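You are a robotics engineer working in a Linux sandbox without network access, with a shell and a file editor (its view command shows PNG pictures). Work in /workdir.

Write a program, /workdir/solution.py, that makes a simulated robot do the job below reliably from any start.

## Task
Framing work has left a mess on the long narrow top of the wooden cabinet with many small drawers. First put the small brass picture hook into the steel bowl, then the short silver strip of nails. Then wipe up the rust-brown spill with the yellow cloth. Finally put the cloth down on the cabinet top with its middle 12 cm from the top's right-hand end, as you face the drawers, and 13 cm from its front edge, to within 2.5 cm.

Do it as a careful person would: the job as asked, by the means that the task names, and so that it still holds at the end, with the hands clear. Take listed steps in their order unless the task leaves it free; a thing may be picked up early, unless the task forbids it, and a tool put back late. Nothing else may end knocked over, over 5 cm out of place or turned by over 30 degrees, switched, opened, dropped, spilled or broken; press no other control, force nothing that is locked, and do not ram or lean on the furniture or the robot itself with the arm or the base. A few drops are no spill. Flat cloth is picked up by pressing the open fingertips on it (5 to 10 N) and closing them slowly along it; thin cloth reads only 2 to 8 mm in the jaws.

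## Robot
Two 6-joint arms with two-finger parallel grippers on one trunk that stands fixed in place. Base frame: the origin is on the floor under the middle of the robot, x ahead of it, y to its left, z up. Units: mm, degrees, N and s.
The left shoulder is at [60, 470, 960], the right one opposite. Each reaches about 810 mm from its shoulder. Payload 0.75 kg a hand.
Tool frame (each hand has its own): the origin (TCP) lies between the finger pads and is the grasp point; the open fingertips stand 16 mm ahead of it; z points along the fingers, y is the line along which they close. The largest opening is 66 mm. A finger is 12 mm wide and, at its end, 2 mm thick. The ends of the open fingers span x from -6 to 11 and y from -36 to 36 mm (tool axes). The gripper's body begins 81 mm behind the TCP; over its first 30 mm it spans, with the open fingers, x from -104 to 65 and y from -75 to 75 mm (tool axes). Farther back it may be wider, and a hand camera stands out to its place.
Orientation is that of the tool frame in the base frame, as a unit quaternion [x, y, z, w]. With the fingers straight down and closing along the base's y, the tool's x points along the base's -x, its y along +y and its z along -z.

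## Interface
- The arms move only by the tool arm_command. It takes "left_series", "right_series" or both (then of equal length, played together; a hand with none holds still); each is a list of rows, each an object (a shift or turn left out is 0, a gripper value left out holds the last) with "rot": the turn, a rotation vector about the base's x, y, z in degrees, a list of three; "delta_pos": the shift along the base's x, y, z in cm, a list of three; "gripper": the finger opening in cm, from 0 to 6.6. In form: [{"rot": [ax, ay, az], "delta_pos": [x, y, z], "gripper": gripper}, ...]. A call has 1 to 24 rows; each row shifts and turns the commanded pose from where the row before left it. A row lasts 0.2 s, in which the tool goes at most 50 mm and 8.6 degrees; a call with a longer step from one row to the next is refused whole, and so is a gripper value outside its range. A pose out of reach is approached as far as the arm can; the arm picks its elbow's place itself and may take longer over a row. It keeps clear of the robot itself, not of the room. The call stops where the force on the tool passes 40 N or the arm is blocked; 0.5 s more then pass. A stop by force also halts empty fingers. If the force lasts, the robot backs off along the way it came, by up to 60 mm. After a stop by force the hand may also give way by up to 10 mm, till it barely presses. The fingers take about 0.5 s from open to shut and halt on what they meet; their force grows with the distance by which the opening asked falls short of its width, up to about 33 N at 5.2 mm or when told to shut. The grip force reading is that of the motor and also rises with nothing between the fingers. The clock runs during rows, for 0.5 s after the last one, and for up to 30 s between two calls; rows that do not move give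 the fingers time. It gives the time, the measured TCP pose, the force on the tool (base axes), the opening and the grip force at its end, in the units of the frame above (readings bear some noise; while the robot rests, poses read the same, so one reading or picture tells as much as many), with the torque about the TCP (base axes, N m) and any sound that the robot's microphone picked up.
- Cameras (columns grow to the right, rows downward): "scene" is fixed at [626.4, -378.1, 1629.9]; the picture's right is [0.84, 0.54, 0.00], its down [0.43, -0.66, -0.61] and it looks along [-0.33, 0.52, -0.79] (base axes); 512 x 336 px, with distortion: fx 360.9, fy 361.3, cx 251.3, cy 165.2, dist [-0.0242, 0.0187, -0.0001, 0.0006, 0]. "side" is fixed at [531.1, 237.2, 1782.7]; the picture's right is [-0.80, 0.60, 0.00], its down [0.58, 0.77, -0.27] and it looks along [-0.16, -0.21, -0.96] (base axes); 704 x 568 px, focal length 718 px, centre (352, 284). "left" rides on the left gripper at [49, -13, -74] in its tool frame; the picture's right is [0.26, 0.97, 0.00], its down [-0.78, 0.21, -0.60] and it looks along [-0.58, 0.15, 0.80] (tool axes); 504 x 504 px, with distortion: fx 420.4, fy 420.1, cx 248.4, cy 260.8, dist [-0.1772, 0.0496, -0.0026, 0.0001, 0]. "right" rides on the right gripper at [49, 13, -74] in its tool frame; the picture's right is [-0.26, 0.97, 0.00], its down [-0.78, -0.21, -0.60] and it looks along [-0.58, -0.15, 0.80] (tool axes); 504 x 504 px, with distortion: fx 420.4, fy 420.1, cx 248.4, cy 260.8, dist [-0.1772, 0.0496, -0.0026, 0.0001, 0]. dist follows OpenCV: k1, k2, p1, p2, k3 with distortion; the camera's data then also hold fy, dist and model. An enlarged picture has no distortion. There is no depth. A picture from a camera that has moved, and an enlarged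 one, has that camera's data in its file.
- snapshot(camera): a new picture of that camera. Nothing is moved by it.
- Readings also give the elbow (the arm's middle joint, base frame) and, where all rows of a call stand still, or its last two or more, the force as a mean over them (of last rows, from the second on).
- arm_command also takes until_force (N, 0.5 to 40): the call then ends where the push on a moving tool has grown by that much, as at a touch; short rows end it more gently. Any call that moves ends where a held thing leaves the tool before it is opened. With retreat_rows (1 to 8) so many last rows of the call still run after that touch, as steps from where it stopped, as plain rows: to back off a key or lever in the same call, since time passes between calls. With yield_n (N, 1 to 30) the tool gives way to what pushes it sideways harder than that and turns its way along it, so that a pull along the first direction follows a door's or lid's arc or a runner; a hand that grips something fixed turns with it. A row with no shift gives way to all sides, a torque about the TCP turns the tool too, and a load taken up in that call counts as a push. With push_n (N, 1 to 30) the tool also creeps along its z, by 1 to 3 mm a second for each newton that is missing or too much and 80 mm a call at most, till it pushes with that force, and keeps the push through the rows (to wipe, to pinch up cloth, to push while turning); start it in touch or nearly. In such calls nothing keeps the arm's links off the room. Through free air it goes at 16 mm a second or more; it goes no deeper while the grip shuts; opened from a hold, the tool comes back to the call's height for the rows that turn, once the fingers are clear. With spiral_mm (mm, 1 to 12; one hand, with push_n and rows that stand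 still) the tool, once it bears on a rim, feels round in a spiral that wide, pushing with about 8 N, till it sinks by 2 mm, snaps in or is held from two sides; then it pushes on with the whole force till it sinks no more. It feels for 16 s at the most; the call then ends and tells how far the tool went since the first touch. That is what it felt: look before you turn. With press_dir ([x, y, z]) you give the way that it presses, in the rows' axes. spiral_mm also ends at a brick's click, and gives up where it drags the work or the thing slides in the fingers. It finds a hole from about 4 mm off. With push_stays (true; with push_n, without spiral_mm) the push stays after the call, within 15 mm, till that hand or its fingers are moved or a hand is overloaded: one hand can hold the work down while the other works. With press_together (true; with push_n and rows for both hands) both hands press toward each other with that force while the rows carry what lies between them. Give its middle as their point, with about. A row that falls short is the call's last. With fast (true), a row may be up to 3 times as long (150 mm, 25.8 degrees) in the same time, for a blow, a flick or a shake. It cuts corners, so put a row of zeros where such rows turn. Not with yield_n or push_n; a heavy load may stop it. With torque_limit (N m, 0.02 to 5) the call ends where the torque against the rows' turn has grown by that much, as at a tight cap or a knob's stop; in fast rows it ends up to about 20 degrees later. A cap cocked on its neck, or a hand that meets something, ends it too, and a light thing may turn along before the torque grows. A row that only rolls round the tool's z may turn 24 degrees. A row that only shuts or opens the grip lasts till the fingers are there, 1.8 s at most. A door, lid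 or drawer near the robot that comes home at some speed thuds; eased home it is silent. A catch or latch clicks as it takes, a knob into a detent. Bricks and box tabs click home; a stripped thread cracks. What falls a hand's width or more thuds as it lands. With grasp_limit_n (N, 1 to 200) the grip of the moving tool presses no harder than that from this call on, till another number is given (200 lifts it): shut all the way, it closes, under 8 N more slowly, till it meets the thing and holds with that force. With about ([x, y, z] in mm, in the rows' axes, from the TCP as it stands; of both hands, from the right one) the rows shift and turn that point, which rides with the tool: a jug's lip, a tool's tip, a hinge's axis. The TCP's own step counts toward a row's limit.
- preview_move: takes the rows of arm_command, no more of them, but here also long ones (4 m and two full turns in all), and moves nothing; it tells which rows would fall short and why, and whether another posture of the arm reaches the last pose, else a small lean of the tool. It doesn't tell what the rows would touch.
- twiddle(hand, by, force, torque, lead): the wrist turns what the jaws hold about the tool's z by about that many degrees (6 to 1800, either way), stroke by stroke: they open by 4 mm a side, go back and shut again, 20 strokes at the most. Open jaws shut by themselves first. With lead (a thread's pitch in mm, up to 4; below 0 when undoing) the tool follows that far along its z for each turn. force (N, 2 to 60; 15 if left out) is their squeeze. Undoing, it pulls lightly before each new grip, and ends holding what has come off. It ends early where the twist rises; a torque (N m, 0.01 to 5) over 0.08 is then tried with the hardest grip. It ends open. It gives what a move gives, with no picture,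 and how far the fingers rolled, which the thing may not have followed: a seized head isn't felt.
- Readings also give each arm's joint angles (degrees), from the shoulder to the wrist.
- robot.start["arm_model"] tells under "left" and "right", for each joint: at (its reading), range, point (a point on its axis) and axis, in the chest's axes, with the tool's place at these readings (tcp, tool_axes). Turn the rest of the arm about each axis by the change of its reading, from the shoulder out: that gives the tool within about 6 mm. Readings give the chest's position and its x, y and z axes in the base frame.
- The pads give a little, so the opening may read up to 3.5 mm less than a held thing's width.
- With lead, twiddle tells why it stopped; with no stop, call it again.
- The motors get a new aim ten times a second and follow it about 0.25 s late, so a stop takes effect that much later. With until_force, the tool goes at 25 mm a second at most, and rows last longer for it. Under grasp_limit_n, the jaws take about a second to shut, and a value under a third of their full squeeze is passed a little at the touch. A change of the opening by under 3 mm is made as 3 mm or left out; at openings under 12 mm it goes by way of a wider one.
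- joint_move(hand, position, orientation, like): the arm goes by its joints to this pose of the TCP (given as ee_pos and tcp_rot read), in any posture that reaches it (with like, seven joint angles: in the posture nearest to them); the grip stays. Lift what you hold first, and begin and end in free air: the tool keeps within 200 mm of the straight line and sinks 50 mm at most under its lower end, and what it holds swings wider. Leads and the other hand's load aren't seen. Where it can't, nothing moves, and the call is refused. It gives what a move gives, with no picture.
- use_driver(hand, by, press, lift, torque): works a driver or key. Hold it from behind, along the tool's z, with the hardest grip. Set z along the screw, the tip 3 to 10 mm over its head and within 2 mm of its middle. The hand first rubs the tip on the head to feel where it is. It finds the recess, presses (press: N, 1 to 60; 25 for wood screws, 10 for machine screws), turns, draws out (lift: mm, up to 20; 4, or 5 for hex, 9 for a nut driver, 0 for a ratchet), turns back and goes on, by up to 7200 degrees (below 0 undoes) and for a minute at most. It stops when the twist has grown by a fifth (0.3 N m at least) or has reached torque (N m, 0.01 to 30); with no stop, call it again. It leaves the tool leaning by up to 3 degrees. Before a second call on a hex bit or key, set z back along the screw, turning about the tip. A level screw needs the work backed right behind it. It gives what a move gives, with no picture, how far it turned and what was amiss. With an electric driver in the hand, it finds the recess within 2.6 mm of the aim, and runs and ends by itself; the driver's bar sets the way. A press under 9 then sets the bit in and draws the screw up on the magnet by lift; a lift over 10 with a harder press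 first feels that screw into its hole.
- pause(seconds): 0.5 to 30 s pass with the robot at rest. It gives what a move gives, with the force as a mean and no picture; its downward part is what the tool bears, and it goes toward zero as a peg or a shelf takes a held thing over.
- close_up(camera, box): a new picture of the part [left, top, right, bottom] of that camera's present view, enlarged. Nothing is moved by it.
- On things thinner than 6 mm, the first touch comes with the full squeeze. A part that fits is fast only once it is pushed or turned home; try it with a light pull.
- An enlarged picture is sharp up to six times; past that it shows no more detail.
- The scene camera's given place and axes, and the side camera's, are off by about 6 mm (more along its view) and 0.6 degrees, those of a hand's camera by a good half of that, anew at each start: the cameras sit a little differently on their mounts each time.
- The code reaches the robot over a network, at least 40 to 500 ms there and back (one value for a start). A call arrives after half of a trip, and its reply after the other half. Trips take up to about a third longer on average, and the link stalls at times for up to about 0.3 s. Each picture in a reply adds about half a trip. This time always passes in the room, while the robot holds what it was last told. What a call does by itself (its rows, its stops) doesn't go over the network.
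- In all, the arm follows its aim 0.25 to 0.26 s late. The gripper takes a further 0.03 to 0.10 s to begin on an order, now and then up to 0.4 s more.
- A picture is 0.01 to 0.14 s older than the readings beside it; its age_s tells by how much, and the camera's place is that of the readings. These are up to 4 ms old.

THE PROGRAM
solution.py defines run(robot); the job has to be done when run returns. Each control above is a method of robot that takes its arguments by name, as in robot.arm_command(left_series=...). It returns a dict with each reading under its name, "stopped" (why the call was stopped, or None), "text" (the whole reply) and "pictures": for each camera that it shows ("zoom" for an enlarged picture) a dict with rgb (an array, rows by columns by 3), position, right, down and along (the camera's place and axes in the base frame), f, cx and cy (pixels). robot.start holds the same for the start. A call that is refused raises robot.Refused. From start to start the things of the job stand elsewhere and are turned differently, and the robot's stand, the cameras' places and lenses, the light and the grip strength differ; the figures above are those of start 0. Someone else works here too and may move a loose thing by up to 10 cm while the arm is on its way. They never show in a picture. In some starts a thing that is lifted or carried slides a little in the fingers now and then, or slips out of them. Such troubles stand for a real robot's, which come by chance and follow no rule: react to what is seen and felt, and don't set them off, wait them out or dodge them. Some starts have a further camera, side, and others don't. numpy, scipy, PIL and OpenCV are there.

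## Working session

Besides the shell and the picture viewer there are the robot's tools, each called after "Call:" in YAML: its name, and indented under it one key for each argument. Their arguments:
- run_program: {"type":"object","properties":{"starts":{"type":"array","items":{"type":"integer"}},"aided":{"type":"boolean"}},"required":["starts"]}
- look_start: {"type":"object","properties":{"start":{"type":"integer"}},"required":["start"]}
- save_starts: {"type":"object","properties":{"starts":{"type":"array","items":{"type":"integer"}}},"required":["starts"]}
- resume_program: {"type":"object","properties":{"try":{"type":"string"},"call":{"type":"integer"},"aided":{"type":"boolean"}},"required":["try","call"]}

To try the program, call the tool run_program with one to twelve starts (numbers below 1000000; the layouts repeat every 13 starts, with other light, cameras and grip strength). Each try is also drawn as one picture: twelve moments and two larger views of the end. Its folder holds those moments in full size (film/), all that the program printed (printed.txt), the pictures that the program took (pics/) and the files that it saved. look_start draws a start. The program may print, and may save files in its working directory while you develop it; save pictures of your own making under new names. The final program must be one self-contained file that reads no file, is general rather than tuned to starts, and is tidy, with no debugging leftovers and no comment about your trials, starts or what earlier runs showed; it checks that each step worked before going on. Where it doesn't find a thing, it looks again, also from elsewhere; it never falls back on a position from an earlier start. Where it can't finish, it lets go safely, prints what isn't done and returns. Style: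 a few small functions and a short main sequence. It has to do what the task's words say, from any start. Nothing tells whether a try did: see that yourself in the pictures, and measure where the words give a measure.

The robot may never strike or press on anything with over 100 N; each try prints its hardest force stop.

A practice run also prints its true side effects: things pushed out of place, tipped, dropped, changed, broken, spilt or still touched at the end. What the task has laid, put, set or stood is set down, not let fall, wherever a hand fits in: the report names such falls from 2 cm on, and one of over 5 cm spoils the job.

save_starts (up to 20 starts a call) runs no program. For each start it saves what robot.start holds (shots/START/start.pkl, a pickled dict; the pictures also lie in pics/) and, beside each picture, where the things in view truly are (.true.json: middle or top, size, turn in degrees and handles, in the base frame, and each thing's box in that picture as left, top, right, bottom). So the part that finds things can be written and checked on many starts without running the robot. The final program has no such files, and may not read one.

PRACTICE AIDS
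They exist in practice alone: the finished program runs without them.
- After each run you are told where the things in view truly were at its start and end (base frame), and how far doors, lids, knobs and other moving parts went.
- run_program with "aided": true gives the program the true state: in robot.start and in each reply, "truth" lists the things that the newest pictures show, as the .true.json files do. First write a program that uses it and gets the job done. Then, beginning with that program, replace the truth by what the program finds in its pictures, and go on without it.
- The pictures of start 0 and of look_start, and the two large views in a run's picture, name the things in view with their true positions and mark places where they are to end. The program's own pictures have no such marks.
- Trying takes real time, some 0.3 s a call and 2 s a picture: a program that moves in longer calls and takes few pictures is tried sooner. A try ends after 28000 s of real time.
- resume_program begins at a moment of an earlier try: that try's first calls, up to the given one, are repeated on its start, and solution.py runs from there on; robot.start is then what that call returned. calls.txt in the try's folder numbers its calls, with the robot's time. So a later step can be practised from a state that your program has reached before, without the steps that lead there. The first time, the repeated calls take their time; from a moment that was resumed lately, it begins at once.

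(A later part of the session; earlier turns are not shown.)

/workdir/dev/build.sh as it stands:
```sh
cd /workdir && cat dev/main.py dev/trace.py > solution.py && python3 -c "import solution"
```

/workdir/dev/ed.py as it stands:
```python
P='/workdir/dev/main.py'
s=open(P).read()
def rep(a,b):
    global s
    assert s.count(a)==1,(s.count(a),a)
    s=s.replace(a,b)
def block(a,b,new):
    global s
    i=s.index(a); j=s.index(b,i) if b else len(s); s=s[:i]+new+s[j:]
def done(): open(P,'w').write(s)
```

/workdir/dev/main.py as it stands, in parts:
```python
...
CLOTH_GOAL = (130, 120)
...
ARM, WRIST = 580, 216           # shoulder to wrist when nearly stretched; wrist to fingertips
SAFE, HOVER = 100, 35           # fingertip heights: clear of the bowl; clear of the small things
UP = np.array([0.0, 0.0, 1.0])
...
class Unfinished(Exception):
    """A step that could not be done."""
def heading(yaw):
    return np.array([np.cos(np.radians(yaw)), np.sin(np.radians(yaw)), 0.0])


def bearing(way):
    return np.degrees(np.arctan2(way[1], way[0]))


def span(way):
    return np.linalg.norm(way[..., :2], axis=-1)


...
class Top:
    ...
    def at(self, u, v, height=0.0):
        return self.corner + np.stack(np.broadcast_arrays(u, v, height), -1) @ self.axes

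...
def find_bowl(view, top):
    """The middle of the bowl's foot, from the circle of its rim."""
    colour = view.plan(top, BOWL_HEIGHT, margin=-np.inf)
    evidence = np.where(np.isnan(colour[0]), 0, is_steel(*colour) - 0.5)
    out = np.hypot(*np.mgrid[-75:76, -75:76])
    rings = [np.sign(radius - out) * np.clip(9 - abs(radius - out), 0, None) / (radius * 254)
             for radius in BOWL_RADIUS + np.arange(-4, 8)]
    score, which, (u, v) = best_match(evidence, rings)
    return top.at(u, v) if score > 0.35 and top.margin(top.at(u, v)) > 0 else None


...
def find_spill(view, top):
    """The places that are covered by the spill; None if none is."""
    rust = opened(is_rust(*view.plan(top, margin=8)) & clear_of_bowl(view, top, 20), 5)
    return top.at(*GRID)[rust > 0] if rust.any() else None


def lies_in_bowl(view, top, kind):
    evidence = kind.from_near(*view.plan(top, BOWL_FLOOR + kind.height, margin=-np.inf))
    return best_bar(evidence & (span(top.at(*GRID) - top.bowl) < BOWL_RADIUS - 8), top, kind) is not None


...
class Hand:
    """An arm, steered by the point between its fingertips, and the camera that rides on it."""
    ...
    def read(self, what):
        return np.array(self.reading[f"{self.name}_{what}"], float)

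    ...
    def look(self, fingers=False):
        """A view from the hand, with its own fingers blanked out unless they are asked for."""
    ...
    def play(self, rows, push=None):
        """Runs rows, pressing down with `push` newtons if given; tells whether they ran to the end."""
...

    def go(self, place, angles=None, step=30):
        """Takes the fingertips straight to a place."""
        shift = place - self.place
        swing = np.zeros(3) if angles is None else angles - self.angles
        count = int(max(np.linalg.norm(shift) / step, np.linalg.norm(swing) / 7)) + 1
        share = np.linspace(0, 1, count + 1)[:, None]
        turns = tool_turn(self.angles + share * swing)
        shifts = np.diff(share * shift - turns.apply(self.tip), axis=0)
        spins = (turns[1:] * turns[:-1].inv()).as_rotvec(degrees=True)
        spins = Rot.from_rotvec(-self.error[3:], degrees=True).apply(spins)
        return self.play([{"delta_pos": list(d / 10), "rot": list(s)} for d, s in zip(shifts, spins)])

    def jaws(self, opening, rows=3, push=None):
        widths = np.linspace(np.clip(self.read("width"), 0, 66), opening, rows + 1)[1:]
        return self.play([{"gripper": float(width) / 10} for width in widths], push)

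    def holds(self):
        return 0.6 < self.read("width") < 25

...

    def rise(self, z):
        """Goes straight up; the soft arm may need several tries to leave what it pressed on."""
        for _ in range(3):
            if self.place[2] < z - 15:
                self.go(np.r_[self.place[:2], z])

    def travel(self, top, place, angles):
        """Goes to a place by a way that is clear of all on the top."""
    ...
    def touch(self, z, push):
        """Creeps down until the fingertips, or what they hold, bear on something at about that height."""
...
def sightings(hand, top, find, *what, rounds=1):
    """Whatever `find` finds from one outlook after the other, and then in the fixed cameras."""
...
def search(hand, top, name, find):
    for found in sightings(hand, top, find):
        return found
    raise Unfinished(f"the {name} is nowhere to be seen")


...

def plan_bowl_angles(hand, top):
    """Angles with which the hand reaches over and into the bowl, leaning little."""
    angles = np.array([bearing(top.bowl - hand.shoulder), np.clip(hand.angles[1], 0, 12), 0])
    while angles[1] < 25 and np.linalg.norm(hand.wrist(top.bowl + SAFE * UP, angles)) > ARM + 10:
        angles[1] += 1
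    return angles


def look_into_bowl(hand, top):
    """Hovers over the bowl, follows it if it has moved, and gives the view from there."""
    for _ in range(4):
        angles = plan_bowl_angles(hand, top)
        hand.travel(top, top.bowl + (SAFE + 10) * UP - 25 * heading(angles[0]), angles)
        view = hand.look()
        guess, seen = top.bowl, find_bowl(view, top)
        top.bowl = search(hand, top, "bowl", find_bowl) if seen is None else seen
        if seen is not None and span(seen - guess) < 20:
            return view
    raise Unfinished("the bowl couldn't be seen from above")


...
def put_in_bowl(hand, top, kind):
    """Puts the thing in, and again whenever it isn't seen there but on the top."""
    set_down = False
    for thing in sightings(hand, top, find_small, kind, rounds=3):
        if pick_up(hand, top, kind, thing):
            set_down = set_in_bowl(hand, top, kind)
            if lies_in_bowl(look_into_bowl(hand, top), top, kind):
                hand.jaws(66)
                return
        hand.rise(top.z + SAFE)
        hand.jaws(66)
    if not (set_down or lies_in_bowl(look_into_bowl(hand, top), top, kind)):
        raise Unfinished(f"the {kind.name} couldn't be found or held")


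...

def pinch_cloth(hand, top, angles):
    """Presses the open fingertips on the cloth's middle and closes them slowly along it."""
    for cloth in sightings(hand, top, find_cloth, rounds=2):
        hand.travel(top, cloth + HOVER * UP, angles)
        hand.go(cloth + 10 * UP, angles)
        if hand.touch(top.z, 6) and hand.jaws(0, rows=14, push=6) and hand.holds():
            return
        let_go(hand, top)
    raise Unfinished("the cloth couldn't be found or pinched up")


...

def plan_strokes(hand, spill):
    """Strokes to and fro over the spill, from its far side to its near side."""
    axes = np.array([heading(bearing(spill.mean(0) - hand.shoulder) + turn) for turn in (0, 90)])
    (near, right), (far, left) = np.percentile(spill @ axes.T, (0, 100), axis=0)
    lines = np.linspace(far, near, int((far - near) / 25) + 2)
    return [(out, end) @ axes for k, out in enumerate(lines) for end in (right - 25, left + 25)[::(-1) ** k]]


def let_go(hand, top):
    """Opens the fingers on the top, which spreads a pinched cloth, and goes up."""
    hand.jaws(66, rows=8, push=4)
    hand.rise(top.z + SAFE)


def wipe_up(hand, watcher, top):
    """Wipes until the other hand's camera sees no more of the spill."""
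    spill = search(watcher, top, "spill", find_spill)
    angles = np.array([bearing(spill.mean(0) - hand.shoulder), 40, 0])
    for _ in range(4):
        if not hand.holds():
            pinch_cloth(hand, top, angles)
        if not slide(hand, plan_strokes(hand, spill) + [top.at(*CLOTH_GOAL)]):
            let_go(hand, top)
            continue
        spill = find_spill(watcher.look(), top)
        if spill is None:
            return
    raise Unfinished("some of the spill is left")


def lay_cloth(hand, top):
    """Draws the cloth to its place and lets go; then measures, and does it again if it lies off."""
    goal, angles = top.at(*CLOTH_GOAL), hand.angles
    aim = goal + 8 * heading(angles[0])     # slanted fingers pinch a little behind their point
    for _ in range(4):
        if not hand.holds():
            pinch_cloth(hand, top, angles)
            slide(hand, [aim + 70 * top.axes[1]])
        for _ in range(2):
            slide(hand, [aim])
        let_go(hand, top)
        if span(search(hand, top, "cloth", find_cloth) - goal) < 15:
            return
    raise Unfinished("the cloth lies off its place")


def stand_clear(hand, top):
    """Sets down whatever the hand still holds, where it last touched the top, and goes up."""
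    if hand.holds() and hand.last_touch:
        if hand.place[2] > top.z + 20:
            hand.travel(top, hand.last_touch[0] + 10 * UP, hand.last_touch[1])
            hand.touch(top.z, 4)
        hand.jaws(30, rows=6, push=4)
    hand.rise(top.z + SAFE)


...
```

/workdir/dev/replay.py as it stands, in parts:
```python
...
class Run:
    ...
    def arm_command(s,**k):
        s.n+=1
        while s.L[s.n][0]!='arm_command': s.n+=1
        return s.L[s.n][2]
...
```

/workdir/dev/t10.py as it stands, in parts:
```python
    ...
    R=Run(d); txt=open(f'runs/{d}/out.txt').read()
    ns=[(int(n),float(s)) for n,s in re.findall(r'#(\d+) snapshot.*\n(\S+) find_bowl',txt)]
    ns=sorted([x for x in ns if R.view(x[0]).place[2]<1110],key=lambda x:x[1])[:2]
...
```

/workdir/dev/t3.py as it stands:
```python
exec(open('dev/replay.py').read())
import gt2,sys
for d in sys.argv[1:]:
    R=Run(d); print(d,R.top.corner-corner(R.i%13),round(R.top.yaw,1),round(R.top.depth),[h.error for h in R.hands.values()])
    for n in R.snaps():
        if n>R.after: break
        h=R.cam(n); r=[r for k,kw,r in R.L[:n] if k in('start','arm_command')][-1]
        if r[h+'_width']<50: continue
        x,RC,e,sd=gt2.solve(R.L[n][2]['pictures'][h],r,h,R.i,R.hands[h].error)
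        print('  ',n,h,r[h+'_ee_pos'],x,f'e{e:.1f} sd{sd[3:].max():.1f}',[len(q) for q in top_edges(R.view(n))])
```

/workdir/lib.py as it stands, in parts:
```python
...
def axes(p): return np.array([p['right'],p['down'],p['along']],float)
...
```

View /workdir/v/a.png

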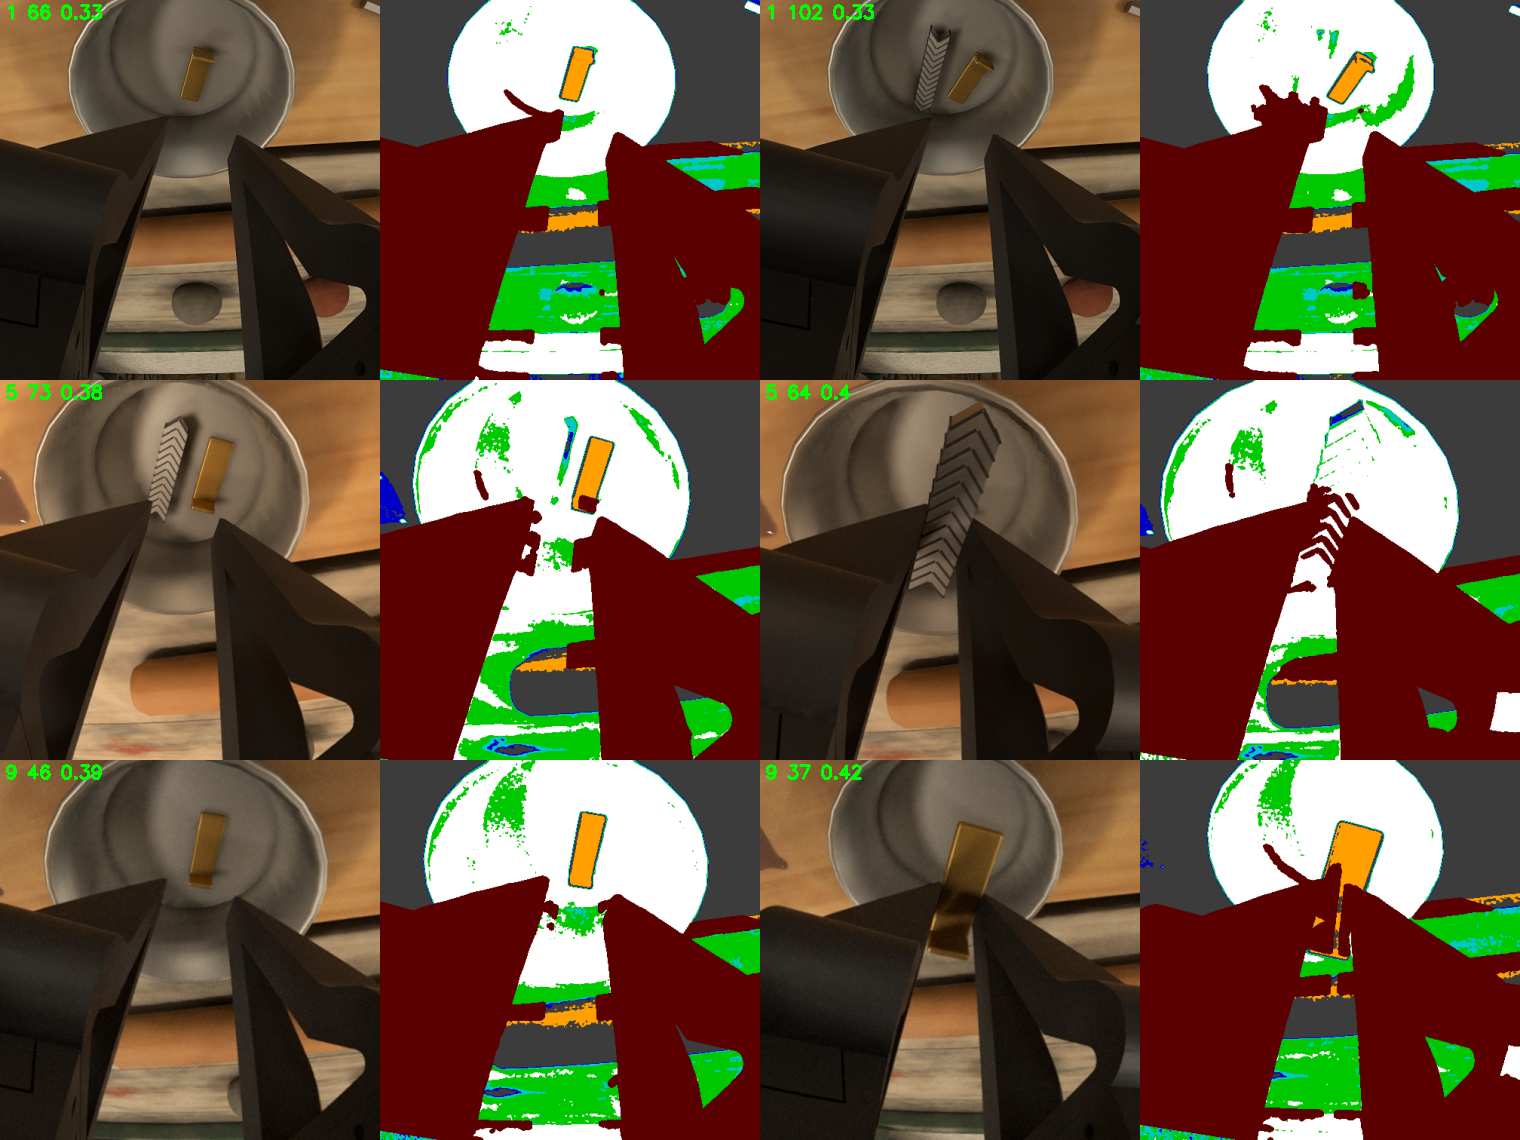

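```bash
cd /workdir && cat > dev/lg.sh <<'E'
# usage: lg.sh run from to thing
awk -v a=$2 -v b=$3 '{ if ($1 ~ /^#/) n=substr($1,2)+0; if (n>=a && n<=b) print }' /workdir/runs/$1/out.txt | grep -v '^plan_bowl\|^look_into' | python3 -c "
import sys,re
for l in sys.stdin:
    l=l.rstrip()
    if 'snapshot' in l: l=l[:l.index('{')]+l.split(\"'\")[3]+' '+' '.join(re.findall(r\"\('(?:$4)[^)]*\)\",l))
    l=re.sub(r' g None| p None|\[\d+\.\ds\]','',l); l=re.sub(r'(g \d\.\d)\d+',r'\1',l); print(re.sub(r' +',' ',l)[:160])
"
E
sh dev/lg.sh 011_start8 25 56 'pict|weig'; sh dev/lg.sh 011_start11 48 62 'nail'
```

```text
 #25 snapshot left ('pictu', [510.0, 176.0, 865.0], 100.0, 0) ('weigh', [520.0, 287.0, 888.0], -111.0, 0)
0.71 find_bowl (View) => [519.9 292.7 854.7] 
search (left, bowl, find_bowl) => [519.9 292.7 854.7] 
 #26 t33.5 l n4 d [ -11.9 -112.2 -3. ] -> [ 317.3 117.5 1097.3] [-15. 8.9 -0.3] F [-10 17 -13] w 66.0
 #27 snapshot left ('pictu', [510.0, 176.0, 865.0], 100.0, 0) ('weigh', [520.0, 287.0, 888.0], -111.0, 0)
0.93 find_small (View, pictu) => ([509.1 179.7 854.7], 100.10) 
plan_grip (left, pictu, ([509.1 179.7 854.7], 100.10)) => ([-77.9 0. 0. ], 30.02) 
 #28 t37.5 l n10 d [ 186.7 72.9 -143. ] -> [503.1 189.4 953.2] [-77.7 0.1 -1.3] F [-23 14 -6] w 66.0
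 #29 t38.7 l n3 d [ 3.1 1.9 -63.6] -> [509.6 190. 895.6] [-78. 0.6 0.1] F [ 4 -3 6] w 66.0
 #30 t40.6 l n3 d [0 0 0] g 3.0 -> [509.9 191.1 893. ] [-78.1 0.4 0.5] F [ 5 -3 6] w 30.0
 #31 snapshot left ('pictu', [510.0, 176.0, 865.0], 100.0, 0) ('weigh', [520.0, 287.0, 888.0], -111.0, 0)
0.78 find_small (View, pictu) => ([513.1 184.7 854.7], 100.10) 
 #32 t42.7 l n1 d [ 3.5 -6.5 -20.8] -> [509.4 188.7 870. ] [-77.6 -0.8 -0.6] F [-19 14 -1] w 30.0
 #33 t43.5 l n1 d [ 3.5 -3.8 -11.3] -> [513.7 183.4 860.3] [-77.8 -0.1 0. ] F [-15 10 1] w 30.0
 #34 t45.8 l n8 d [0 0 0] p 5 -> [517.3 180.9 852.6] [-77.9 0.8 0.9] F [ 0 0 10] w 30.6
 #35 t48.0 l n8 d [0 0 0] p 5 -> [517. 180.9 852.6] [-77.9 0.8 0.7] F [ 2 0 10] w 30.4
 #36 t50.6 l n6 d [0 0 0] g 0.0 -> [514.7 179.9 852.5] [-77.9 0.8 0.3] F [ 4 -2 11] w 13.0
 #37 t51.6 l n2 d [ 0. 0. 37.2] -> [512.1 181.7 867.9] [-77.9 -0.4 -0.8] F [-10 6 -6] w 13.0
 #38 t52.5 l n1 d [ 0. 0. 21.8] -> [512.7 181.3 884.2] [-78.1 -0.8 -1.3] F [-6 2 -8] w 13.0
pick_up (left, pictu, ([509.1 179.7 854.7], 100.10)) => True 
 #39 t54.1 l n3 d [ 0. 0. 70.5] -> [515.8 180.1 960.3] [-77.9 -0.4 -0.8] F [ 14 -10 7] w 0.0 stopped in row 3 (left hand): the held thing left the tool; the com
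 #40 t56.6 l n9 d [-14.9 121.7 4.4] -> [497. 300.1 956.6] [-21.8 -1.7 1. ] F [ 22 -10 3] w 0.0
 #41 snapshot left ('pictu', [513.0, 174.0, 865.0], 92.0, 0) ('weigh', [520.0, 287.0, 888.0], -111.0, 0)
0.49 find_bowl (View) => [519.9 291.7 854.7] 
 #42 t58.4 l n3 d [0 0 0] g 2.3 -> [497.1 300.9 956.2] [-21.3 -1.6 1.3] F [16 -7 0] w 23.0
set_in_bowl (left, pictu) => False 
 #43 t59.3 l n1 d [-0.7 0.4 8.7] -> [495.8 301.7 964.5] [-20.8 -0.3 -0.1] F [23 -9 4] w 23.0
 #44 snapshot left ('pictu', [513.0, 174.0, 865.0], 92.0, 0) ('weigh', [520.0, 287.0, 888.0], -111.0, 0)
0.59 find_bowl (View) => [518.9 291.7 854.7] 
0.00 lies_in_bowl (View, pictu) => False 
 #45 t61.9 l n3 d [0 0 0] g 6.6 -> [495.2 302.4 965.3] [-20.8 -0. -0.1] F [15 -6 1] w 65.9
 #46 t64.2 l n8 d [-167. -71.5 135. ] -> [ 333.3 226.8 1102.9] [-15.1 8.5 1.1] F [ 1 1 -9] w 65.9
 #47 snapshot left ('pictu', [513.0, 174.0, 865.0], 92.0, 0) ('weigh', [520.0, 287.0, 888.0], -111.0, 0)
0.93 find_small (View, pictu) => ([514.1 180.7 854.7], 90.10) 
plan_grip (left, pictu, ([514.1 180.7 854.7], 90.10)) => ([-87.5 0. 0. ], 30.03) 
 #48 t68.2 l n11 d [ 177.2 -34.3 -148.5] -> [506.7 194.7 963.9] [-87.2 1.7 -1.9] F [-25 14 -8] w 65.9
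 #49 t69.5 l n3 d [ 6.4 -2.5 -74.4] -> [518.1 194. 897.3] [-87.6 0.3 -0. ] F [ 4 -2 5] w 65.9
 #50 t70.9 l n3 d [0 0 0] g 3.0 -> [517.5 194.5 894. ] [-87.8 -0.1 0.2] F [ 7 -4 6] w 29.9
 #51 snapshot left ('pictu', [513.0, 174.0, 865.0], 92.0, 0) ('weigh', [520.0, 287.0, 888.0], -111.0, 0)
0.51 find_small (View, pictu) => ([517.1 190.7 854.7], 95.10) 
 #52 t73.0 l n1 d [ -0.3 -3.8 -21.8] -> [517.8 192.3 876.3] [-87.6 0.1 0.2] F [ 4 -1 5] w 29.9
 #53 t73.9 l n1 d [ -0.6 -1.7 -17.6] -> [516.8 191.4 857.1] [-87.2 0. -0.3] F [-2 0 3] w 29.9
 #54 t76.1 l n8 d [0 0 0] p 5 -> [517.7 190.7 852.4] [-86.8 0. 0.1] F [1 0 9] w 29.0
 #55 t78.4 l n8 d [0 0 0] p 5 -> [517.5 190.7 852.4] [-86.8 0. 0.1] F [ 0 0 11] w 29.2
 #56 t80.4 l n6 d [0 0 0] g 0.0 -> [517.7 189.9 852.3] [-87.1 0.2 0.1] F [ 1 0 10] w 13.3
 #48 t62.3 l n4 d [ 0. 0. 96.7] -> [430.1 271.3 939.2] [-29.7 8.7 -0.3] F [ 0 0 -8] w 23.1
 #49 t63.1 l n1 d [ 0. 0. 23.7] -> [431.1 270.7 963. ] [-29.8 8.6 -0.3] F [ 0 -1 -7] w 23.1
 #50 t64.1 l n2 d [-29.6 4.2 9.7] -> [406.4 274.9 979.7] [-29.5 12.2 -0.1] F [14 -6 3] w 23.1
 #51 snapshot left ('nail ', [386.0, 107.0, 863.0], -125.0, 0)
0.56 find_bowl (View) => [419. 264.1 862.9] 
0.72 lies_in_bowl (View, pictu) => True 
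 #52 t67.4 l n3 d [0 0 0] g 6.6 -> [405.6 274.5 980.2] [-29.3 12.2 0.1] F [ 7 -3 0] w 66.0
put_in_bowl (left, pictu) => None 
 #53 t69.7 l n8 d [ -84.3 -165.7 110. ] -> [ 320.3 111.4 1098.1] [-15.4 9.4 0.2] F [ -9 16 -11] w 66.0
 #54 snapshot left ('nail ', [386.0, 107.0, 863.0], -125.0, 0)
0.81 find_small (View, strip) => ([386.4 112.8 862.9], 55.52) 
plan_grip (left, strip, ([386.4 112.8 862.9], 55.52)) => ([-122.6 0. 0. ], 28.02) 
 #55 t74.7 l n16 d [ 73.4 14. -135.1] -> [389.2 120.9 964.8] [-122.1 0.6 -1.1] F [-4 3 1] w 66.0
 #56 t75.9 l n3 d [ 3.3 2.1 -67. ] -> [394.1 123.8 901.2] [-122.9 0.1 0.2] F [ 1 -2 5] w 66.0
 #57 t77.4 l n3 d [0 0 0] g 2.8 -> [393.9 124.8 897.4] [-122.9 -0.2 0.2] F [0 0 3] w 27.9
 #58 snapshot left ('nail ', [432.0, 52.0, 863.0], -126.0, 0)
0.01 find_small (View, strip) => None 
pick_up (left, strip, ([386.4 112.8 862.9], 55.52)) => False 
 #59 t79.6 l n3 d [ 0. 0. 65.5] -> [392.6 126.5 942.8] [-122.9 -0.7 -2. ] F [ 0 0 -7] w 27.9
 #60 t80.4 l n1 d [ 0. 0. 20.1] -> [394. 124.7 964.6] [-122.9 -0.8 -1.9] F [-1 0 -7] w 27.9
 #61 t82.3 l n3 d [0 0 0] g 6.6 -> [394.2 124.6 966. ] [-122.8 -0.6 -1.8] F [-5 6 -3] w 66.0
 #62 t86.1 l n16 d [-65. 103.3 133.8] -> [ 333.3 226.6 1106.9] [-15.5 6.5 3.7] F [ 0 0 -8] w 66.0
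```

```bash
cd /workdir && python3 - <<'E'
exec(open('/workdir/dev/ed.py').read())
rep('''    def go(self, place, angles=None, step=30):''','''    def go(self, place, angles=None, step=30, push=None):''')
rep('''for d, s in zip(shifts, spins)])''','''for d, s in zip(shifts, spins)], push)''')
rep('''    def rise(self, z):''','''    def reaching(self, place, lean=0):
        """Angles with which the hand points from its shoulder to a place, leaning more only if it must."""
        angles = np.array([bearing(place - self.shoulder), lean, 0])
        while angles[1] < 40 and np.linalg.norm(self.wrist(place, angles)) > ARM + 10:
            angles[1] += 1
        return angles

    def rise(self, z):''')
block('def plan_bowl_angles','def look_into_bowl','')
rep('''        angles = plan_bowl_angles(hand, top)
        hand.travel(top, top.bowl + (SAFE + 10) * UP - 25 * heading(angles[0]), angles)
        view = hand.look()
''','''        angles = hand.reaching(top.bowl + SAFE * UP, np.clip(hand.angles[1], 0, 12))
        hand.travel(top, top.bowl + (SAFE + 10) * UP - 35 * heading(angles[0]), angles)
        if not hand.holds():
            hand.jaws(66)
        view = hand.look()
''')
rep('''        angles = plan_bowl_angles(hand, top)
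''','''        angles = hand.reaching(top.bowl + SAFE * UP, np.clip(hand.angles[1], 0, 12))
''')
rep('''            if lies_in_bowl(look_into_bowl(hand, top), top, kind):
                hand.jaws(66)
                return
''','''            hand.rise(top.z + SAFE)
            hand.jaws(66)
            if lies_in_bowl(look_into_bowl(hand, top), top, kind):
                return
''')
rep('''        if not hand.holds():
            hand.jaws(66)
        view''','''        view''')
rep('score > 0.35 and','score > 0.3 and')
block('def pinch_cloth','def plan_strokes','''def pinch_cloth(hand, top):
    """Presses the open fingertips on the cloth's middle and closes them slowly along it.

    That takes both fingertips on the cloth, so after a miss the hand is tilted sideways.
    """
    for side, cloth in zip((0, 3, -3, 6, -6, 0), sightings(hand, top, find_cloth, rounds=3)):
        angles = hand.reaching(cloth + SAFE * UP) + [0, 0, side]
        hand.travel(top, cloth + HOVER * UP, angles)
        hand.go(cloth + 10 * UP, angles)
        if hand.touch(top.z, 6) and hand.jaws(0, rows=14, push=6) and hand.holds():
            return
        let_go(hand, top)
    raise Unfinished("the cloth couldn't be found or pinched up")


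def slide(hand, places, angles):
    """Slides the pinched cloth through places, as far as the arm reaches, pressing it on the top."""
    for place in places:
        place = np.r_[place[:2], hand.place[2]]
        wrist = hand.wrist(place, angles)
        place -= wrist * [1, 1, 0] * max(0, 1 - np.sqrt((ARM + 18) ** 2 - wrist[2] ** 2) / span(wrist))
        if hand.holds():
            hand.go(place, angles, step=14, push=5)
    return hand.holds()


''')
block('def wipe_up','def stand_clear','''def wipe_up(hand, watcher, top):
    """Wipes until the other hand's camera sees no more of the spill."""
    spill, aside = search(watcher, top, "spill", find_spill), top.at(*CLOTH_GOAL)
    for _ in range(5):
        if not hand.holds():
            pinch_cloth(hand, top)
        angles = hand.reaching(spill[span(spill - hand.shoulder).argmax()], 20)
        if slide(hand, plan_strokes(hand, spill), angles) and slide(hand, [aside], hand.reaching(aside + SAFE * UP)):
            spill = find_spill(watcher.look(), top)
            if spill is None:
                return
        else:
            let_go(hand, top)
    raise Unfinished("some of the spill is left")


def lay_cloth(hand, top):
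    """Draws the cloth to its place and lets go; then measures, and does it again if it lies off."""
    goal = top.at(*CLOTH_GOAL)
    angles = hand.reaching(goal + SAFE * UP)
    for _ in range(4):
        if not hand.holds():
            pinch_cloth(hand, top)
            slide(hand, [goal + 70 * top.axes[1]], angles)
        slide(hand, [goal, goal], angles)
        let_go(hand, top)
        if span(search(hand, top, "cloth", find_cloth) - goal) < 15:
            return
    raise Unfinished("the cloth lies off its place")


''')
done()
E
sh dev/build.sh
```

```text
(no output)
```

Call:
run_program:
  starts: [2,4,8,1]
  aided: true

```text
start 2: the program ran to its end; ended at 249 s after 140 calls; force stops 0; side effects: none; picture: runs/012_start2/film.png
truly, at the start (base frame, mm): picture hook middle [417.0, 108.0, 865.0], turned 178.0 degrees; weighing bowl middle [431.0, 312.0, 888.0], turned 93.0 degrees; nail strip middle [460.0, 9.0, 863.0], turned -180.0 degrees; chamois cloth middle [493.0, -123.0, 859.0], its own corners [[415.0, -40.0, 864.0], [410.0, -196.0, 859.0], [567.0, -204.0, 860.0], [572.0, -46.0, 859.0]], 100% lying open; glaze library top top [490.0, 500.0, 858.0], turned -90.0 degrees; deep teal drawer middle [447.0, 105.0, 780.0], slid to 0.0 (shut 0.0, open 172.0); deep cream drawer middle [447.0, -53.0, 780.0], slid to 0.0 (shut 0.0, open 172.0); deep black drawer middle [447.0, 263.0, 780.0], slid to 0.0 (shut 0.0, open 172.0); deep grey drawer middle [447.0, -211.0, 780.0], slid to 0.0 (shut 0.0, open 172.0); deep red drawer middle [447.0, 421.0, 780.0], slid to 0.0 (shut 0.0, open 172.0); mid teal drawer middle [447.0, 105.0, 687.0], slid to 0.0 (shut 0.0, open 172.0); mid cream drawer middle [447.0, -53.0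, 687.0], slid to 0.0 (shut 0.0, open 172.0)
truly, at the end (base frame, mm): picture hook middle [438.0, 324.0, 871.0], turned 157.0 degrees; weighing bowl middle [431.0, 309.0, 888.0], turned 94.0 degrees; nail strip middle [430.0, 298.0, 869.0], turned 157.0 degrees; chamois cloth middle [488.0, -190.0, 863.0], its own corners [[412.0, -112.0, 863.0], [411.0, -262.0, 867.0], [549.0, -273.0, 863.0], [569.0, -118.0, 859.0]], 93% lying open; glaze library top top [490.0, 500.0, 858.0], turned -90.0 degrees; deep teal drawer middle [447.0, 105.0, 780.0], slid to 0.0 (shut 0.0, open 172.0); deep grey drawer middle [447.0, -211.0, 780.0], slid to 0.0 (shut 0.0, open 172.0); deep black drawer middle [447.0, 263.0, 780.0], slid to 0.0 (shut 0.0, open 172.0); deep cream drawer middle [447.0, -53.0, 780.0], slid to 0.0 (shut 0.0, open 172.0); mid teal drawer middle [447.0, 105.0, 687.0], slid to 0.0 (shut 0.0, open 172.0)
truly, parts that move: deep teal drawer slides from 0 (shut) to 172 (open) mm: 0 at the start, 0 to 0 on the way, 0 at the end; deep cream drawer slides from 0 (shut) to 172 (open) mm: 0 at the start, 0 to 0 on the way, 0 at the end; deep black drawer slides from 0 (shut) to 172 (open) mm: 0 at the start, 0 to 0 on the way, 0 at the end; deep grey drawer slides from 0 (shut) to 172 (open) mm: 0 at the start, 0 to 0 on the way, 0 at the end; deep red drawer slides from 0 (shut) to 172 (open) mm: 0 at the start, 0 to 0 on the way, 0 at the end; mid teal drawer slides from 0 (shut) to 172 (open) mm: 0 at the start, 0 to 0 on the way, 0 at the end; mid cream drawer slides from 0 (shut) to 172 (open) mm: 0 at the start, 0 to 0 on the way, 0 at the end; mid grey drawer slides from 0 (shut) to 172 (open) mm: 0 at the start, 0 to 0 on the way, 0 at the end
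All done.

start 4: the program ran to its end; ended at 292 s after 149 calls; force stops 0; side effects: none; picture: runs/012_start4/film.png
truly, at the start (base frame, mm): picture hook middle [435.0, 77.0, 865.0], turned 149.0 degrees; weighing bowl middle [469.0, 208.0, 888.0], turned -136.0 degrees; nail strip middle [403.0, 9.0, 863.0], turned -156.0 degrees; chamois cloth middle [493.0, -173.0, 859.0], its own corners [[415.0, -90.0, 864.0], [410.0, -246.0, 859.0], [567.0, -254.0, 860.0], [572.0, -97.0, 859.0]], 100% lying open; glaze library top top [490.0, 450.0, 858.0], turned -90.0 degrees; deep cream drawer middle [447.0, -103.0, 780.0], slid to 0.0 (shut 0.0, open 172.0); deep teal drawer middle [447.0, 55.0, 780.0], slid to 0.0 (shut 0.0, open 172.0); deep black drawer middle [447.0, 213.0, 780.0], slid to 0.0 (shut 0.0, open 172.0); deep grey drawer middle [447.0, -261.0, 780.0], slid to 0.0 (shut 0.0, open 172.0)
truly, at the end (base frame, mm): picture hook middle [472.0, 218.0, 871.0], turned 148.0 degrees; weighing bowl middle [466.0, 205.0, 888.0], turned -135.0 degrees; nail strip middle [463.0, 193.0, 869.0], turned 147.0 degrees; chamois cloth middle [486.0, -161.0, 859.0], its own corners [[414.0, -74.0, 864.0], [399.0, -230.0, 859.0], [553.0, -247.0, 860.0], [570.0, -91.0, 859.0]], 100% lying open; glaze library top top [490.0, 450.0, 858.0], turned -90.0 degrees; deep grey drawer middle [447.0, -261.0, 780.0], slid to 0.0 (shut 0.0, open 172.0); deep cream drawer middle [447.0, -103.0, 780.0], slid to 0.0 (shut 0.0, open 172.0); mid grey drawer middle [447.0, -261.0, 687.0], slid to 0.0 (shut 0.0, open 172.0); mid cream drawer middle [447.0, -103.0, 687.0], slid to 0.0 (shut 0.0, open 172.0); deep teal drawer middle [447.0, 55.0,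 780.0], slid to 0.0 (shut 0.0, open 172.0); canvas cloth middle [789.0, -298.0, 861.0], its own corners [[915.0, -454.0, 862.0], [917.0, -156.0, 861.0], [673.0, -148.0, 861.0], [671.0, -446.0, 862.0]], 100% lying open; deep black drawer middle [447.0, 213.0, 780.0], slid to 0.0 (shut 0.0, open 172.0); mid teal drawer middle [447.0, 55.0, 687.0], slid to 0.0 (shut 0.0, open 172.0); soft grey drawer middle [447.0, -261.0, 594.0], slid to 0.0 (shut 0.0, open 172.0); soft cream drawer middle [447.0, -103.0, 594.0], slid to 0.0 (shut 0.0, open 172.0); deep red drawer middle [447.0, 371.0, 780.0], slid to 0.0 (shut 0.0, open 172.0)
truly, parts that move: deep cream drawer slides from 0 (shut) to 172 (open) mm: 0 at the start, 0 to 0 on the way, 0 at the end; deep teal drawer slides from 0 (shut) to 172 (open) mm: 0 at the start, 0 to 0 on the way, 0 at the end; deep black drawer slides from 0 (shut) to 172 (open) mm: 0 at the start, 0 to 0 on the way, 0 at the end; deep grey drawer slides from 0 (shut) to 172 (open) mm: 0 at the start, 0 to 0 on the way, 0 at the end; mid grey drawer slides from 0 (shut) to 172 (open) mm: 0 at the start, 0 to 0 on the way, 0 at the end; mid cream drawer slides from 0 (shut) to 172 (open) mm: 0 at the start, 0 to 0 on the way, 0 at the end; soft grey drawer slides from 0 (shut) to 172 (open) mm: 0 at the start, 0 to 0 on the way, 0 at the end; deep red drawer slides from 0 (shut) to 172 (open) mm: 0 at the start, 0 to 0 on the way, 0 at the end
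Stopped: the cloth couldn't be found or pinched up. Not done: wipe up the spill; put the cloth in its place

start 8: the program ran to its end; ended at 291 s after 174 calls; force stops 0; side effects: none; picture: runs/012_start8/film.png
truly, at the start (base frame, mm): picture hook middle [510.0, 176.0, 865.0], turned 100.0 degrees; weighing bowl middle [520.0, 287.0, 888.0], turned -111.0 degrees; nail strip middle [456.0, 32.0, 863.0], turned 125.0 degrees; chamois cloth middle [543.0, -123.0, 859.0], its own corners [[465.0, -40.0, 864.0], [460.0, -196.0, 859.0], [617.0, -204.0, 860.0], [622.0, -46.0, 859.0]], 100% lying open; glaze library top top [540.0, 500.0, 858.0], turned -90.0 degrees; brayer roller middle [540.0, 850.0, 878.0], turned to 0.3 degrees (shut 0.0, open 360.0); deep white drawer middle [497.0, 737.0, 780.0], slid to 0.0 (shut 0.0, open 172.0); narrow ink brayer middle [540.0, 924.0, 870.0], turned -90.0 degrees; dipping tongs middle [538.0, 524.0, 862.0], turned -90.0 degrees; dipping tongs leg middle [541.0, 521.0, 862.0], turned to 0.0 degrees (shut 0.0, open 40.0); deep brown drawer middle [497.0, 895.0, 780.0], slid to 0.0 (shut 0.0, open 172.0); deep yellow drawer middle [497.0, 579.0, 780.0], slid to 0.0 (shut 0.0, open 172.0); deep cream drawer middle [497.0, -53.0, 780.0], slid to 0.0 (shut 0.0, open 172.0); deep grey drawer middle [497.0, -211.0, 780.0], slid to 0.0 (shut 0.0, open 172.0); deep teal drawer middle [497.0, 105.0, 780.0], slid to 0.0 (shut 0.0, open 172.0); mid white drawer middle [497.0, 737.0, 687.0], slid to 0.0 (shut 0.0, open 172.0)
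truly, at the end (base frame, mm): picture hook middle [530.0, 298.0, 871.0], turned 159.0 degrees; weighing bowl middle [522.0, 287.0, 888.0], turned -111.0 degrees; nail strip middle [518.0, 279.0, 869.0], turned 159.0 degrees; chamois cloth middle [536.0, -193.0, 868.0], its own corners [[462.0, -145.0, 863.0], [500.0, -293.0, 859.0], [621.0, -198.0, 861.0], [572.0, -113.0, 879.0]], 69% lying open; glaze library top top [540.0, 500.0, 858.0], turned -90.0 degrees; deep teal drawer middle [497.0, 105.0, 780.0], slid to 0.0 (shut 0.0, open 172.0); deep grey drawer middle [497.0, -211.0, 780.0], slid to 0.0 (shut 0.0, open 172.0); deep cream drawer middle [497.0, -53.0, 780.0], slid to 0.0 (shut 0.0, open 172.0); deep black drawer middle [497.0, 263.0, 780.0], slid to 0.0 (shut 0.0, open 172.0)
truly, parts that move: brayer roller turns from 0 (shut) to 360 (open) degrees: 0.3 at the start, 0.3 to 0.3 on the way, 0.3 at the end; deep white drawer slides from 0 (shut) to 172 (open) mm: 0 at the start, 0 to 0 on the way, 0 at the end; dipping tongs leg turns from 0 (shut) to 40 (open) degrees: 0 at the start, 0 to 0 on the way, 0 at the end; deep brown drawer slides from 0 (shut) to 172 (open) mm: 0 at the start, 0 to 0 on the way, 0 at the end; deep yellow drawer slides from 0 (shut) to 172 (open) mm: 0 at the start, 0 to 0 on the way, 0 at the end; deep cream drawer slides from 0 (shut) to 172 (open) mm: 0 at the start, 0 to 0 on the way, 0 at the end; deep grey drawer slides from 0 (shut) to 172 (open) mm: 0 at the start, 0 to 0 on the way, 0 at the end; deep teal drawer slides from 0 (shut) to 172 (open) mm: 0 at the start, 0 to 0 on the way, 0 at the end
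All done.

start 1: the program ran to its end; ended at 163 s after 105 calls; force stops 0; side effects: none; picture: runs/012_start1/film.png
truly, at the start (base frame, mm): picture hook middle [473.0, 122.0, 865.0], turned 140.0 degrees; weighing bowl middle [577.0, 275.0, 888.0], turned 91.0 degrees; nail strip middle [423.0, 54.0, 863.0], turned -111.0 degrees; chamois cloth middle [543.0, -123.0, 859.0], its own corners [[465.0, -40.0, 864.0], [460.0, -196.0, 859.0], [617.0, -204.0, 860.0], [622.0, -46.0, 859.0]], 100% lying open; glaze library top top [540.0, 500.0, 858.0], turned -90.0 degrees; brayer roller middle [540.0, 850.0, 878.0], turned to 0.3 degrees (shut 0.0, open 360.0); deep white drawer middle [497.0, 737.0, 780.0], slid to 0.0 (shut 0.0, open 172.0); narrow ink brayer middle [540.0, 924.0, 870.0], turned -90.0 degrees; deep brown drawer middle [497.0, 895.0, 780.0], slid to 0.0 (shut 0.0, open 172.0); dipping tongs middle [538.0, 524.0, 862.0], turned -90.0 degrees; dipping tongs leg middle [541.0, 521.0, 862.0], turned to 0.0 degrees (shut 0.0, open 40.0); deep yellow drawer middle [497.0, 579.0, 780.0], slid to 0.0 (shut 0.0, open 172.0); deep cream drawer middle [497.0, -53.0, 780.0], slid to 0.0 (shut 0.0, open 172.0); deep grey drawer middle [497.0, -211.0, 780.0], slid to 0.0 (shut 0.0, open 172.0); deep teal drawer middle [497.0, 105.0, 780.0], slid to 0.0 (shut 0.0, open 172.0)
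truly, at the end (base frame, mm): picture hook middle [574.0, 281.0, 871.0], turned 162.0 degrees; weighing bowl middle [568.0, 270.0, 888.0], turned 94.0 degrees; nail strip middle [574.0, 262.0, 869.0], turned -23.0 degrees; chamois cloth middle [540.0, -204.0, 866.0], its own corners [[458.0, -150.0, 863.0], [467.0, -274.0, 892.0], [600.0, -278.0, 860.0], [611.0, -123.0, 859.0]], 84% lying open; glaze library top top [540.0, 500.0, 858.0], turned -90.0 degrees; deep grey drawer middle [497.0, -211.0, 780.0], slid to 0.0 (shut 0.0, open 172.0); deep teal drawer middle [497.0, 105.0, 780.0], slid to 0.0 (shut 0.0, open 172.0); deep cream drawer middle [497.0, -53.0, 780.0], slid to 0.0 (shut 0.0, open 172.0); deep black drawer middle [497.0, 263.0, 780.0], slid to 0.0 (shut 0.0, open 172.0)
truly, parts that move: brayer roller turns from 0 (shut) to 360 (open) degrees: 0.3 at the start, 0.3 to 0.3 on the way, 0.3 at the end; deep white drawer slides from 0 (shut) to 172 (open) mm: 0 at the start, 0 to 0 on the way, 0 at the end; deep brown drawer slides from 0 (shut) to 172 (open) mm: 0 at the start, 0 to 0 on the way, 0 at the end; dipping tongs leg turns from 0 (shut) to 40 (open) degrees: 0 at the start, 0 to 0 on the way, 0 at the end; deep yellow drawer slides from 0 (shut) to 172 (open) mm: 0 at the start, 0 to 0 on the way, 0 at the end; deep cream drawer slides from 0 (shut) to 172 (open) mm: 0 at the start, 0 to 0 on the way, 0 at the end; deep grey drawer slides from 0 (shut) to 172 (open) mm: 0 at the start, 0 to 0 on the way, 0 at the end; deep teal drawer slides from 0 (shut) to 172 (open) mm: 0 at the start, 0 to 0 on the way, 0 at the end
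All done.
```

```bash
cd /workdir && cat > dev/pinch.py <<'E'
import pickle,numpy as np,re,sys,glob
sys.path.insert(0,'/workdir')
np.set_printoptions(precision=1,suppress=True,linewidth=220)
for d in sorted(glob.glob(f'/workdir/runs/{sys.argv[1]}*')):
    L=pickle.load(open(f'{d}/log.pkl','rb')); txt=open(f'{d}/out.txt').read(); print(d[14:])
    g=lambda r:[np.array(t['centre']) for t in r.get('truth') or [] if t['name'].startswith('cham')]
    for n,(c,kw,r) in enumerate(L):
        rows=kw.get('right_series')
        if rows and kw.get('push_n') and 'gripper' in rows[-1]:
            b=[g(x[2]) for x in L[:n] if g(x[2])]; a=[g(x[2]) for x in L[n:] if g(x[2])]
            m=re.search(rf'#{n} .*?-> (\[.*?\]) (\[.*?\]) F (\[.*?\])',txt)
            if rows[-1]['gripper']==0 or L[n-1][2].get('right_width',0)>0.5:
                print('   ',n,'p',kw['push_n'],'w',r['right_width'],'dt%.1f'%(r['clock']-L[n-1][2].get('clock',0)),'cloth',b[-1][0] if b else '',a[0][0]-b[-1][0] if a and b else '',re.sub(' +',' ',' '.join(m.groups())) if m else '')
E
python3 dev/pinch.py 012
```

```text
012_start1
    88 p 6 w 2.2 dt6.2 cloth [ 545. -121.  859.] [ 0. -3. 10.] [ 551.4 -114.7 863.7] [36.1 11.1 -0.5] [ 6 4 10]
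    101 p 4 w 65.9 dt2.8 cloth [ 539. -193.  872.] [  0. -10.  -6.] [ 540.6 -186.6 860.9] [30.6 -0.6 -0.1] [1 2 8]
012_start2
    87 p 6 w 0.0 dt4.3 cloth [ 494. -122.  859.] [ 15. -17.   1.] [ 495.7 -114.5 866.5] [38.9 4.1 -0. ] [-2 0 12]
    98 p 6 w 3.0 dt9.5 cloth [ 494. -121.  859.] [-4.  4.  6.] [ 499.8 -119.7 866.4] [39. 3.9 2.8] [-2 -4 11]
    111 p 4 w 65.1 dt4.0 cloth [ 483. -189.  865.] [-9. 13. -1.] [ 492.6 -197.9 867.5] [32.3 -0.9 -0.3] [11 4 9]
    121 p 6 w 0.0 dt6.0 cloth [ 470. -181.  861.] [ 19. -16.   0.] [ 474.5 -177.8 866. ] [35.1 0.5 0.1] [ 5 5 14]
    132 p 6 w 4.4 dt6.3 cloth [ 474. -184.  861.] [-1. -1.  7.] [ 474.9 -186. 865.9] [34.6 0.3 2.7] [4 1 9]
    136 p 4 w 65.5 dt3.4 cloth [ 487. -187.  868.] [ 3. -2. -5.] [ 495.2 -200.2 867.6] [32. -0.4 -0.5] [10 5 8]
012_start4
    90 p 6 w 0.0 dt4.9 cloth [ 494. -172.  859.] [-18.  26.   0.] [ 501.6 -170.1 856.1] [34.4 0.6 -0.3] [ 2 0 14]
    101 p 6 w 0.0 dt4.9 cloth [ 491. -168.  859.] [-13.  26.   0.] [ 487.9 -188.3 857.3] [34.1 3.5 2.7] [ 2 0 11]
    112 p 6 w 0.0 dt8.1 cloth [ 492. -164.  859.] [-13.  18.   2.] [ 495.9 -170.4 855.9] [34.8 0.9 -3.1] [ 1 0 14]
    123 p 6 w 0.0 dt3.9 cloth [ 491. -166.  860.] [-18.  25.  -1.] [ 495.1 -167.6 856.9] [34.8 0.4 5.7] [ 2 0 11]
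    135 p 6 w 0.0 dt4.5 cloth [ 486. -161.  859.] [ 20. -23.   1.] [ 491. -156.2 855.2] [36.4 0.7 -5.8] [ 0 1 10]
    146 p 6 w 0.0 dt4.6 cloth [ 488. -164.  859.] [-13.  27.   0.] [ 482.9 -182.3 857. ] [34.8 3.3 -0.3] [ 6 3 13]
012_start8
    119 p 6 w 0.0 dt4.5 cloth [ 543. -122.  859.] [ 11. -11.   3.] [ 550.6 -113.1 866.4] [35.6 15.3 -0.1] [12 11 14]
    129 p 6 w 3.4 dt9.8 cloth [ 546. -121.  860.] [-1.  0.  9.] [ 553.2 -117.6 866.3] [35.7 15.3 2.4] [-2 -1 11]
    142 p 4 w 65.2 dt2.4 cloth [ 533. -188.  872.] [ 3.  4. -5.] [ 544.2 -199. 865.8] [29.2 1.7 -0.6] [ 1 -1 6]
    152 p 6 w 3.6 dt8.7 cloth [ 535. -185.  867.] [3. 4. 2.] [ 551.9 -168.2 865.4] [31. 8.2 0.5] [ 3 5 11]
    156 p 4 w 64.8 dt2.7 cloth [ 524. -193.  868.] [  2. -10.  -1.] [ 549.2 -207.1 865.8] [29.4 1.4 -0.6] [10 3 10]
    166 p 6 w 3.8 dt9.7 cloth [ 525. -203.  867.] [2. 1. 4.] [ 530.9 -200.6 864.4] [29.7 1.2 0.2] [-2 3 12]
    170 p 4 w 65.2 dt2.9 cloth [ 536. -187.  871.] [ 0. -6. -3.] [ 547. -206.2 865.9] [29. 1. -0.4] [-3 -4 4]
```

```bash
cd /workdir && sh dev/lg.sh 012_start4 83 90 xx; grep -A2 '^survey' runs/012_start4/out.txt; python3 dev/t3.py 012_start4 | head -4; for r in 012_start4 012_start2 012_start8; do grep -B1 ' r n14 ' runs/$r/out.txt | grep -o '\] \[.*\] F\|-> \[[^]]*\]' | tr -d '\n' | sed 's/->/\n/g' | awk '{print $0}' | cut -c1-70 | paste - - ; done
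cat > dev/x1.py <<'E'

def run(robot):
    np.set_printoptions(precision=2,suppress=True,linewidth=200)
    h=Hand(robot,'right'); h.error=np.array([3.9,-2.4,-4.2,-7.,-1.3,-3.1])
    def show(t):
        print(t,h.place,h.angles,'F',h.read('ft_force').round(),'M %.2f'%(h.read('moment')@heading(h.angles[0])),h.read('width'),h.reading['stopped'] or '',flush=True)
    show('start'); a0=h.angles.round(); a0[2]=0; p0=h.place
    for s in (3,0,-2,-4,-6,-8,-10,-8,-6,-4,-2,0):
        h.go(np.r_[p0[:2],h.place[2]],a0+[0,0,s],push=8); h.play([{'delta_pos':[0,0,0]}]*4,8); show(s)
    for f in (10,15,22):
        for k in range(2):
            h.reading=robot.arm_command(right_series=[{'delta_pos':[0,0,0]}]*12,push_n=f,press_dir=[0,0,-1],yield_n=1); show(f'yield {f}')
E
cat dev/main.py dev/x1.py > solution.py
```

```text
 #83 snapshot right 
0.00 find_cloth (View) => None 
 #84 snapshot side 
0.00 find_cloth (View) => [ 499.1 -169.5 868.2] 
 #85 t149.8 r n8 d [167.7 128.2 -29.2] -> [ 494.3 -174.1 967.8] [34.3 1.1 0.1] F [-22 -14 -8] w 65.9
 #86 t151.7 r n3 d [ 5. 4.8 -64.6] -> [ 500.8 -168.8 908.8] [34.6 0.7 0.1] F [ 0 -1 6] w 65.9
 #87 t153.0 r n2 d [ -1.6 -0.6 -30.6] -> [ 499.1 -169.6 879.6] [34.4 -0.1 -0. ] F [4 2 5] w 65.9
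 #88 t155.6 r n8 d [0 0 0] p 6 -> [ 500. -169.4 858.6] [34.4 0.3 -0.1] F [10 6 14] w 65.8
 #89 t158.1 r n8 d [0 0 0] p 6 -> [ 499.9 -169.5 858.6] [34.4 0.3 -0.1] F [10 6 12] w 65.8
 #90 t163.0 r n14 d [0 0 0] g 0.0 p 6 -> [ 501.6 -170.1 856.1] [34.4 0.6 -0.3] F [ 2 0 14] w 0.0
survey ((right, left)) => Top([ 362.3 -362.8  868.2] 0.7 253.9) [2.1s]
    right [ 3.8 -2.2 -4.  -7.1 -1.3 -3.1] [ 3.   1.5 16. ] [ 30.5  50.4 499.8]
    left [-3.5 -0.4  7.7 -1.8  0.7  1.9] [-0.4 -2.  16. ] [ 29.4  47.3 503.5]
012_start4 [ 2.3 -2.8 10.2] 0.7 254 [array([-3.5, -0.4,  7.7, -1.8,  0.7,  1.9]), array([ 3.8, -2.2, -4. , -7.1, -1.3, -3.1])]
   6 right [329.7, -304.1, 1020.5] [ 2.5 -8.9  0.1 -3.9  1.1 -1.9] e0.2 sd0.2 [187, 299, 269]
   8 right [401.4, -152.7, 1088.6] [-0.6 -7.2  4.  -4.4 -0.4 -3.2] e0.4 sd0.3 [72, 299, 133]
   10 right [326.4, -195.9, 1121.2] [  3.3 -10.1   2.3  -4.3  -0.2  -3.1] e0.6 sd0.3 [413, 269, 141]
	 [ 499.9 -169.5  858.6]
 [ 501.6 -170.1  856.1]	 [ 486.9 -187.4  861.4]
 [ 487.9 -188.3  857.3]	 [ 494.9 -171.4  856. ]
 [ 495.9 -170.4  855.9]	 [ 493.7 -166.2  862.9]
 [ 495.1 -167.6  856.9]	 [ 491.5 -158.8  856.6]
 [ 491.  -156.2  855.2]	 [ 482.1 -181.9  859.5]
 [ 482.9 -182.3  857. ]	
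	 [ 497.6 -118.9  867.4]
 [ 495.7 -114.5  866.5]	 [ 496.5 -116.8  866.7]
 [ 499.8 -119.7  866.4]	 [572.9  50.4 869.4]
 [ 475.1 -180.9  867.4]	 [ 474.5 -177.8  866. ]
 [ 473.6 -185.   866.2]	 [ 474.9 -186.   865.9]
	 [ 552.2 -118.8  867.1]
 [ 550.6 -113.1  866.4]	 [ 552.3 -119.8  865.7]
 [ 553.2 -117.6  866.3]	 [ 554.4 -176.5  866.2]
 [ 551.9 -168.2  865.4]	 [ 532.3 -208.3  865.3]
 [ 530.9 -200.6  864.4]	
```

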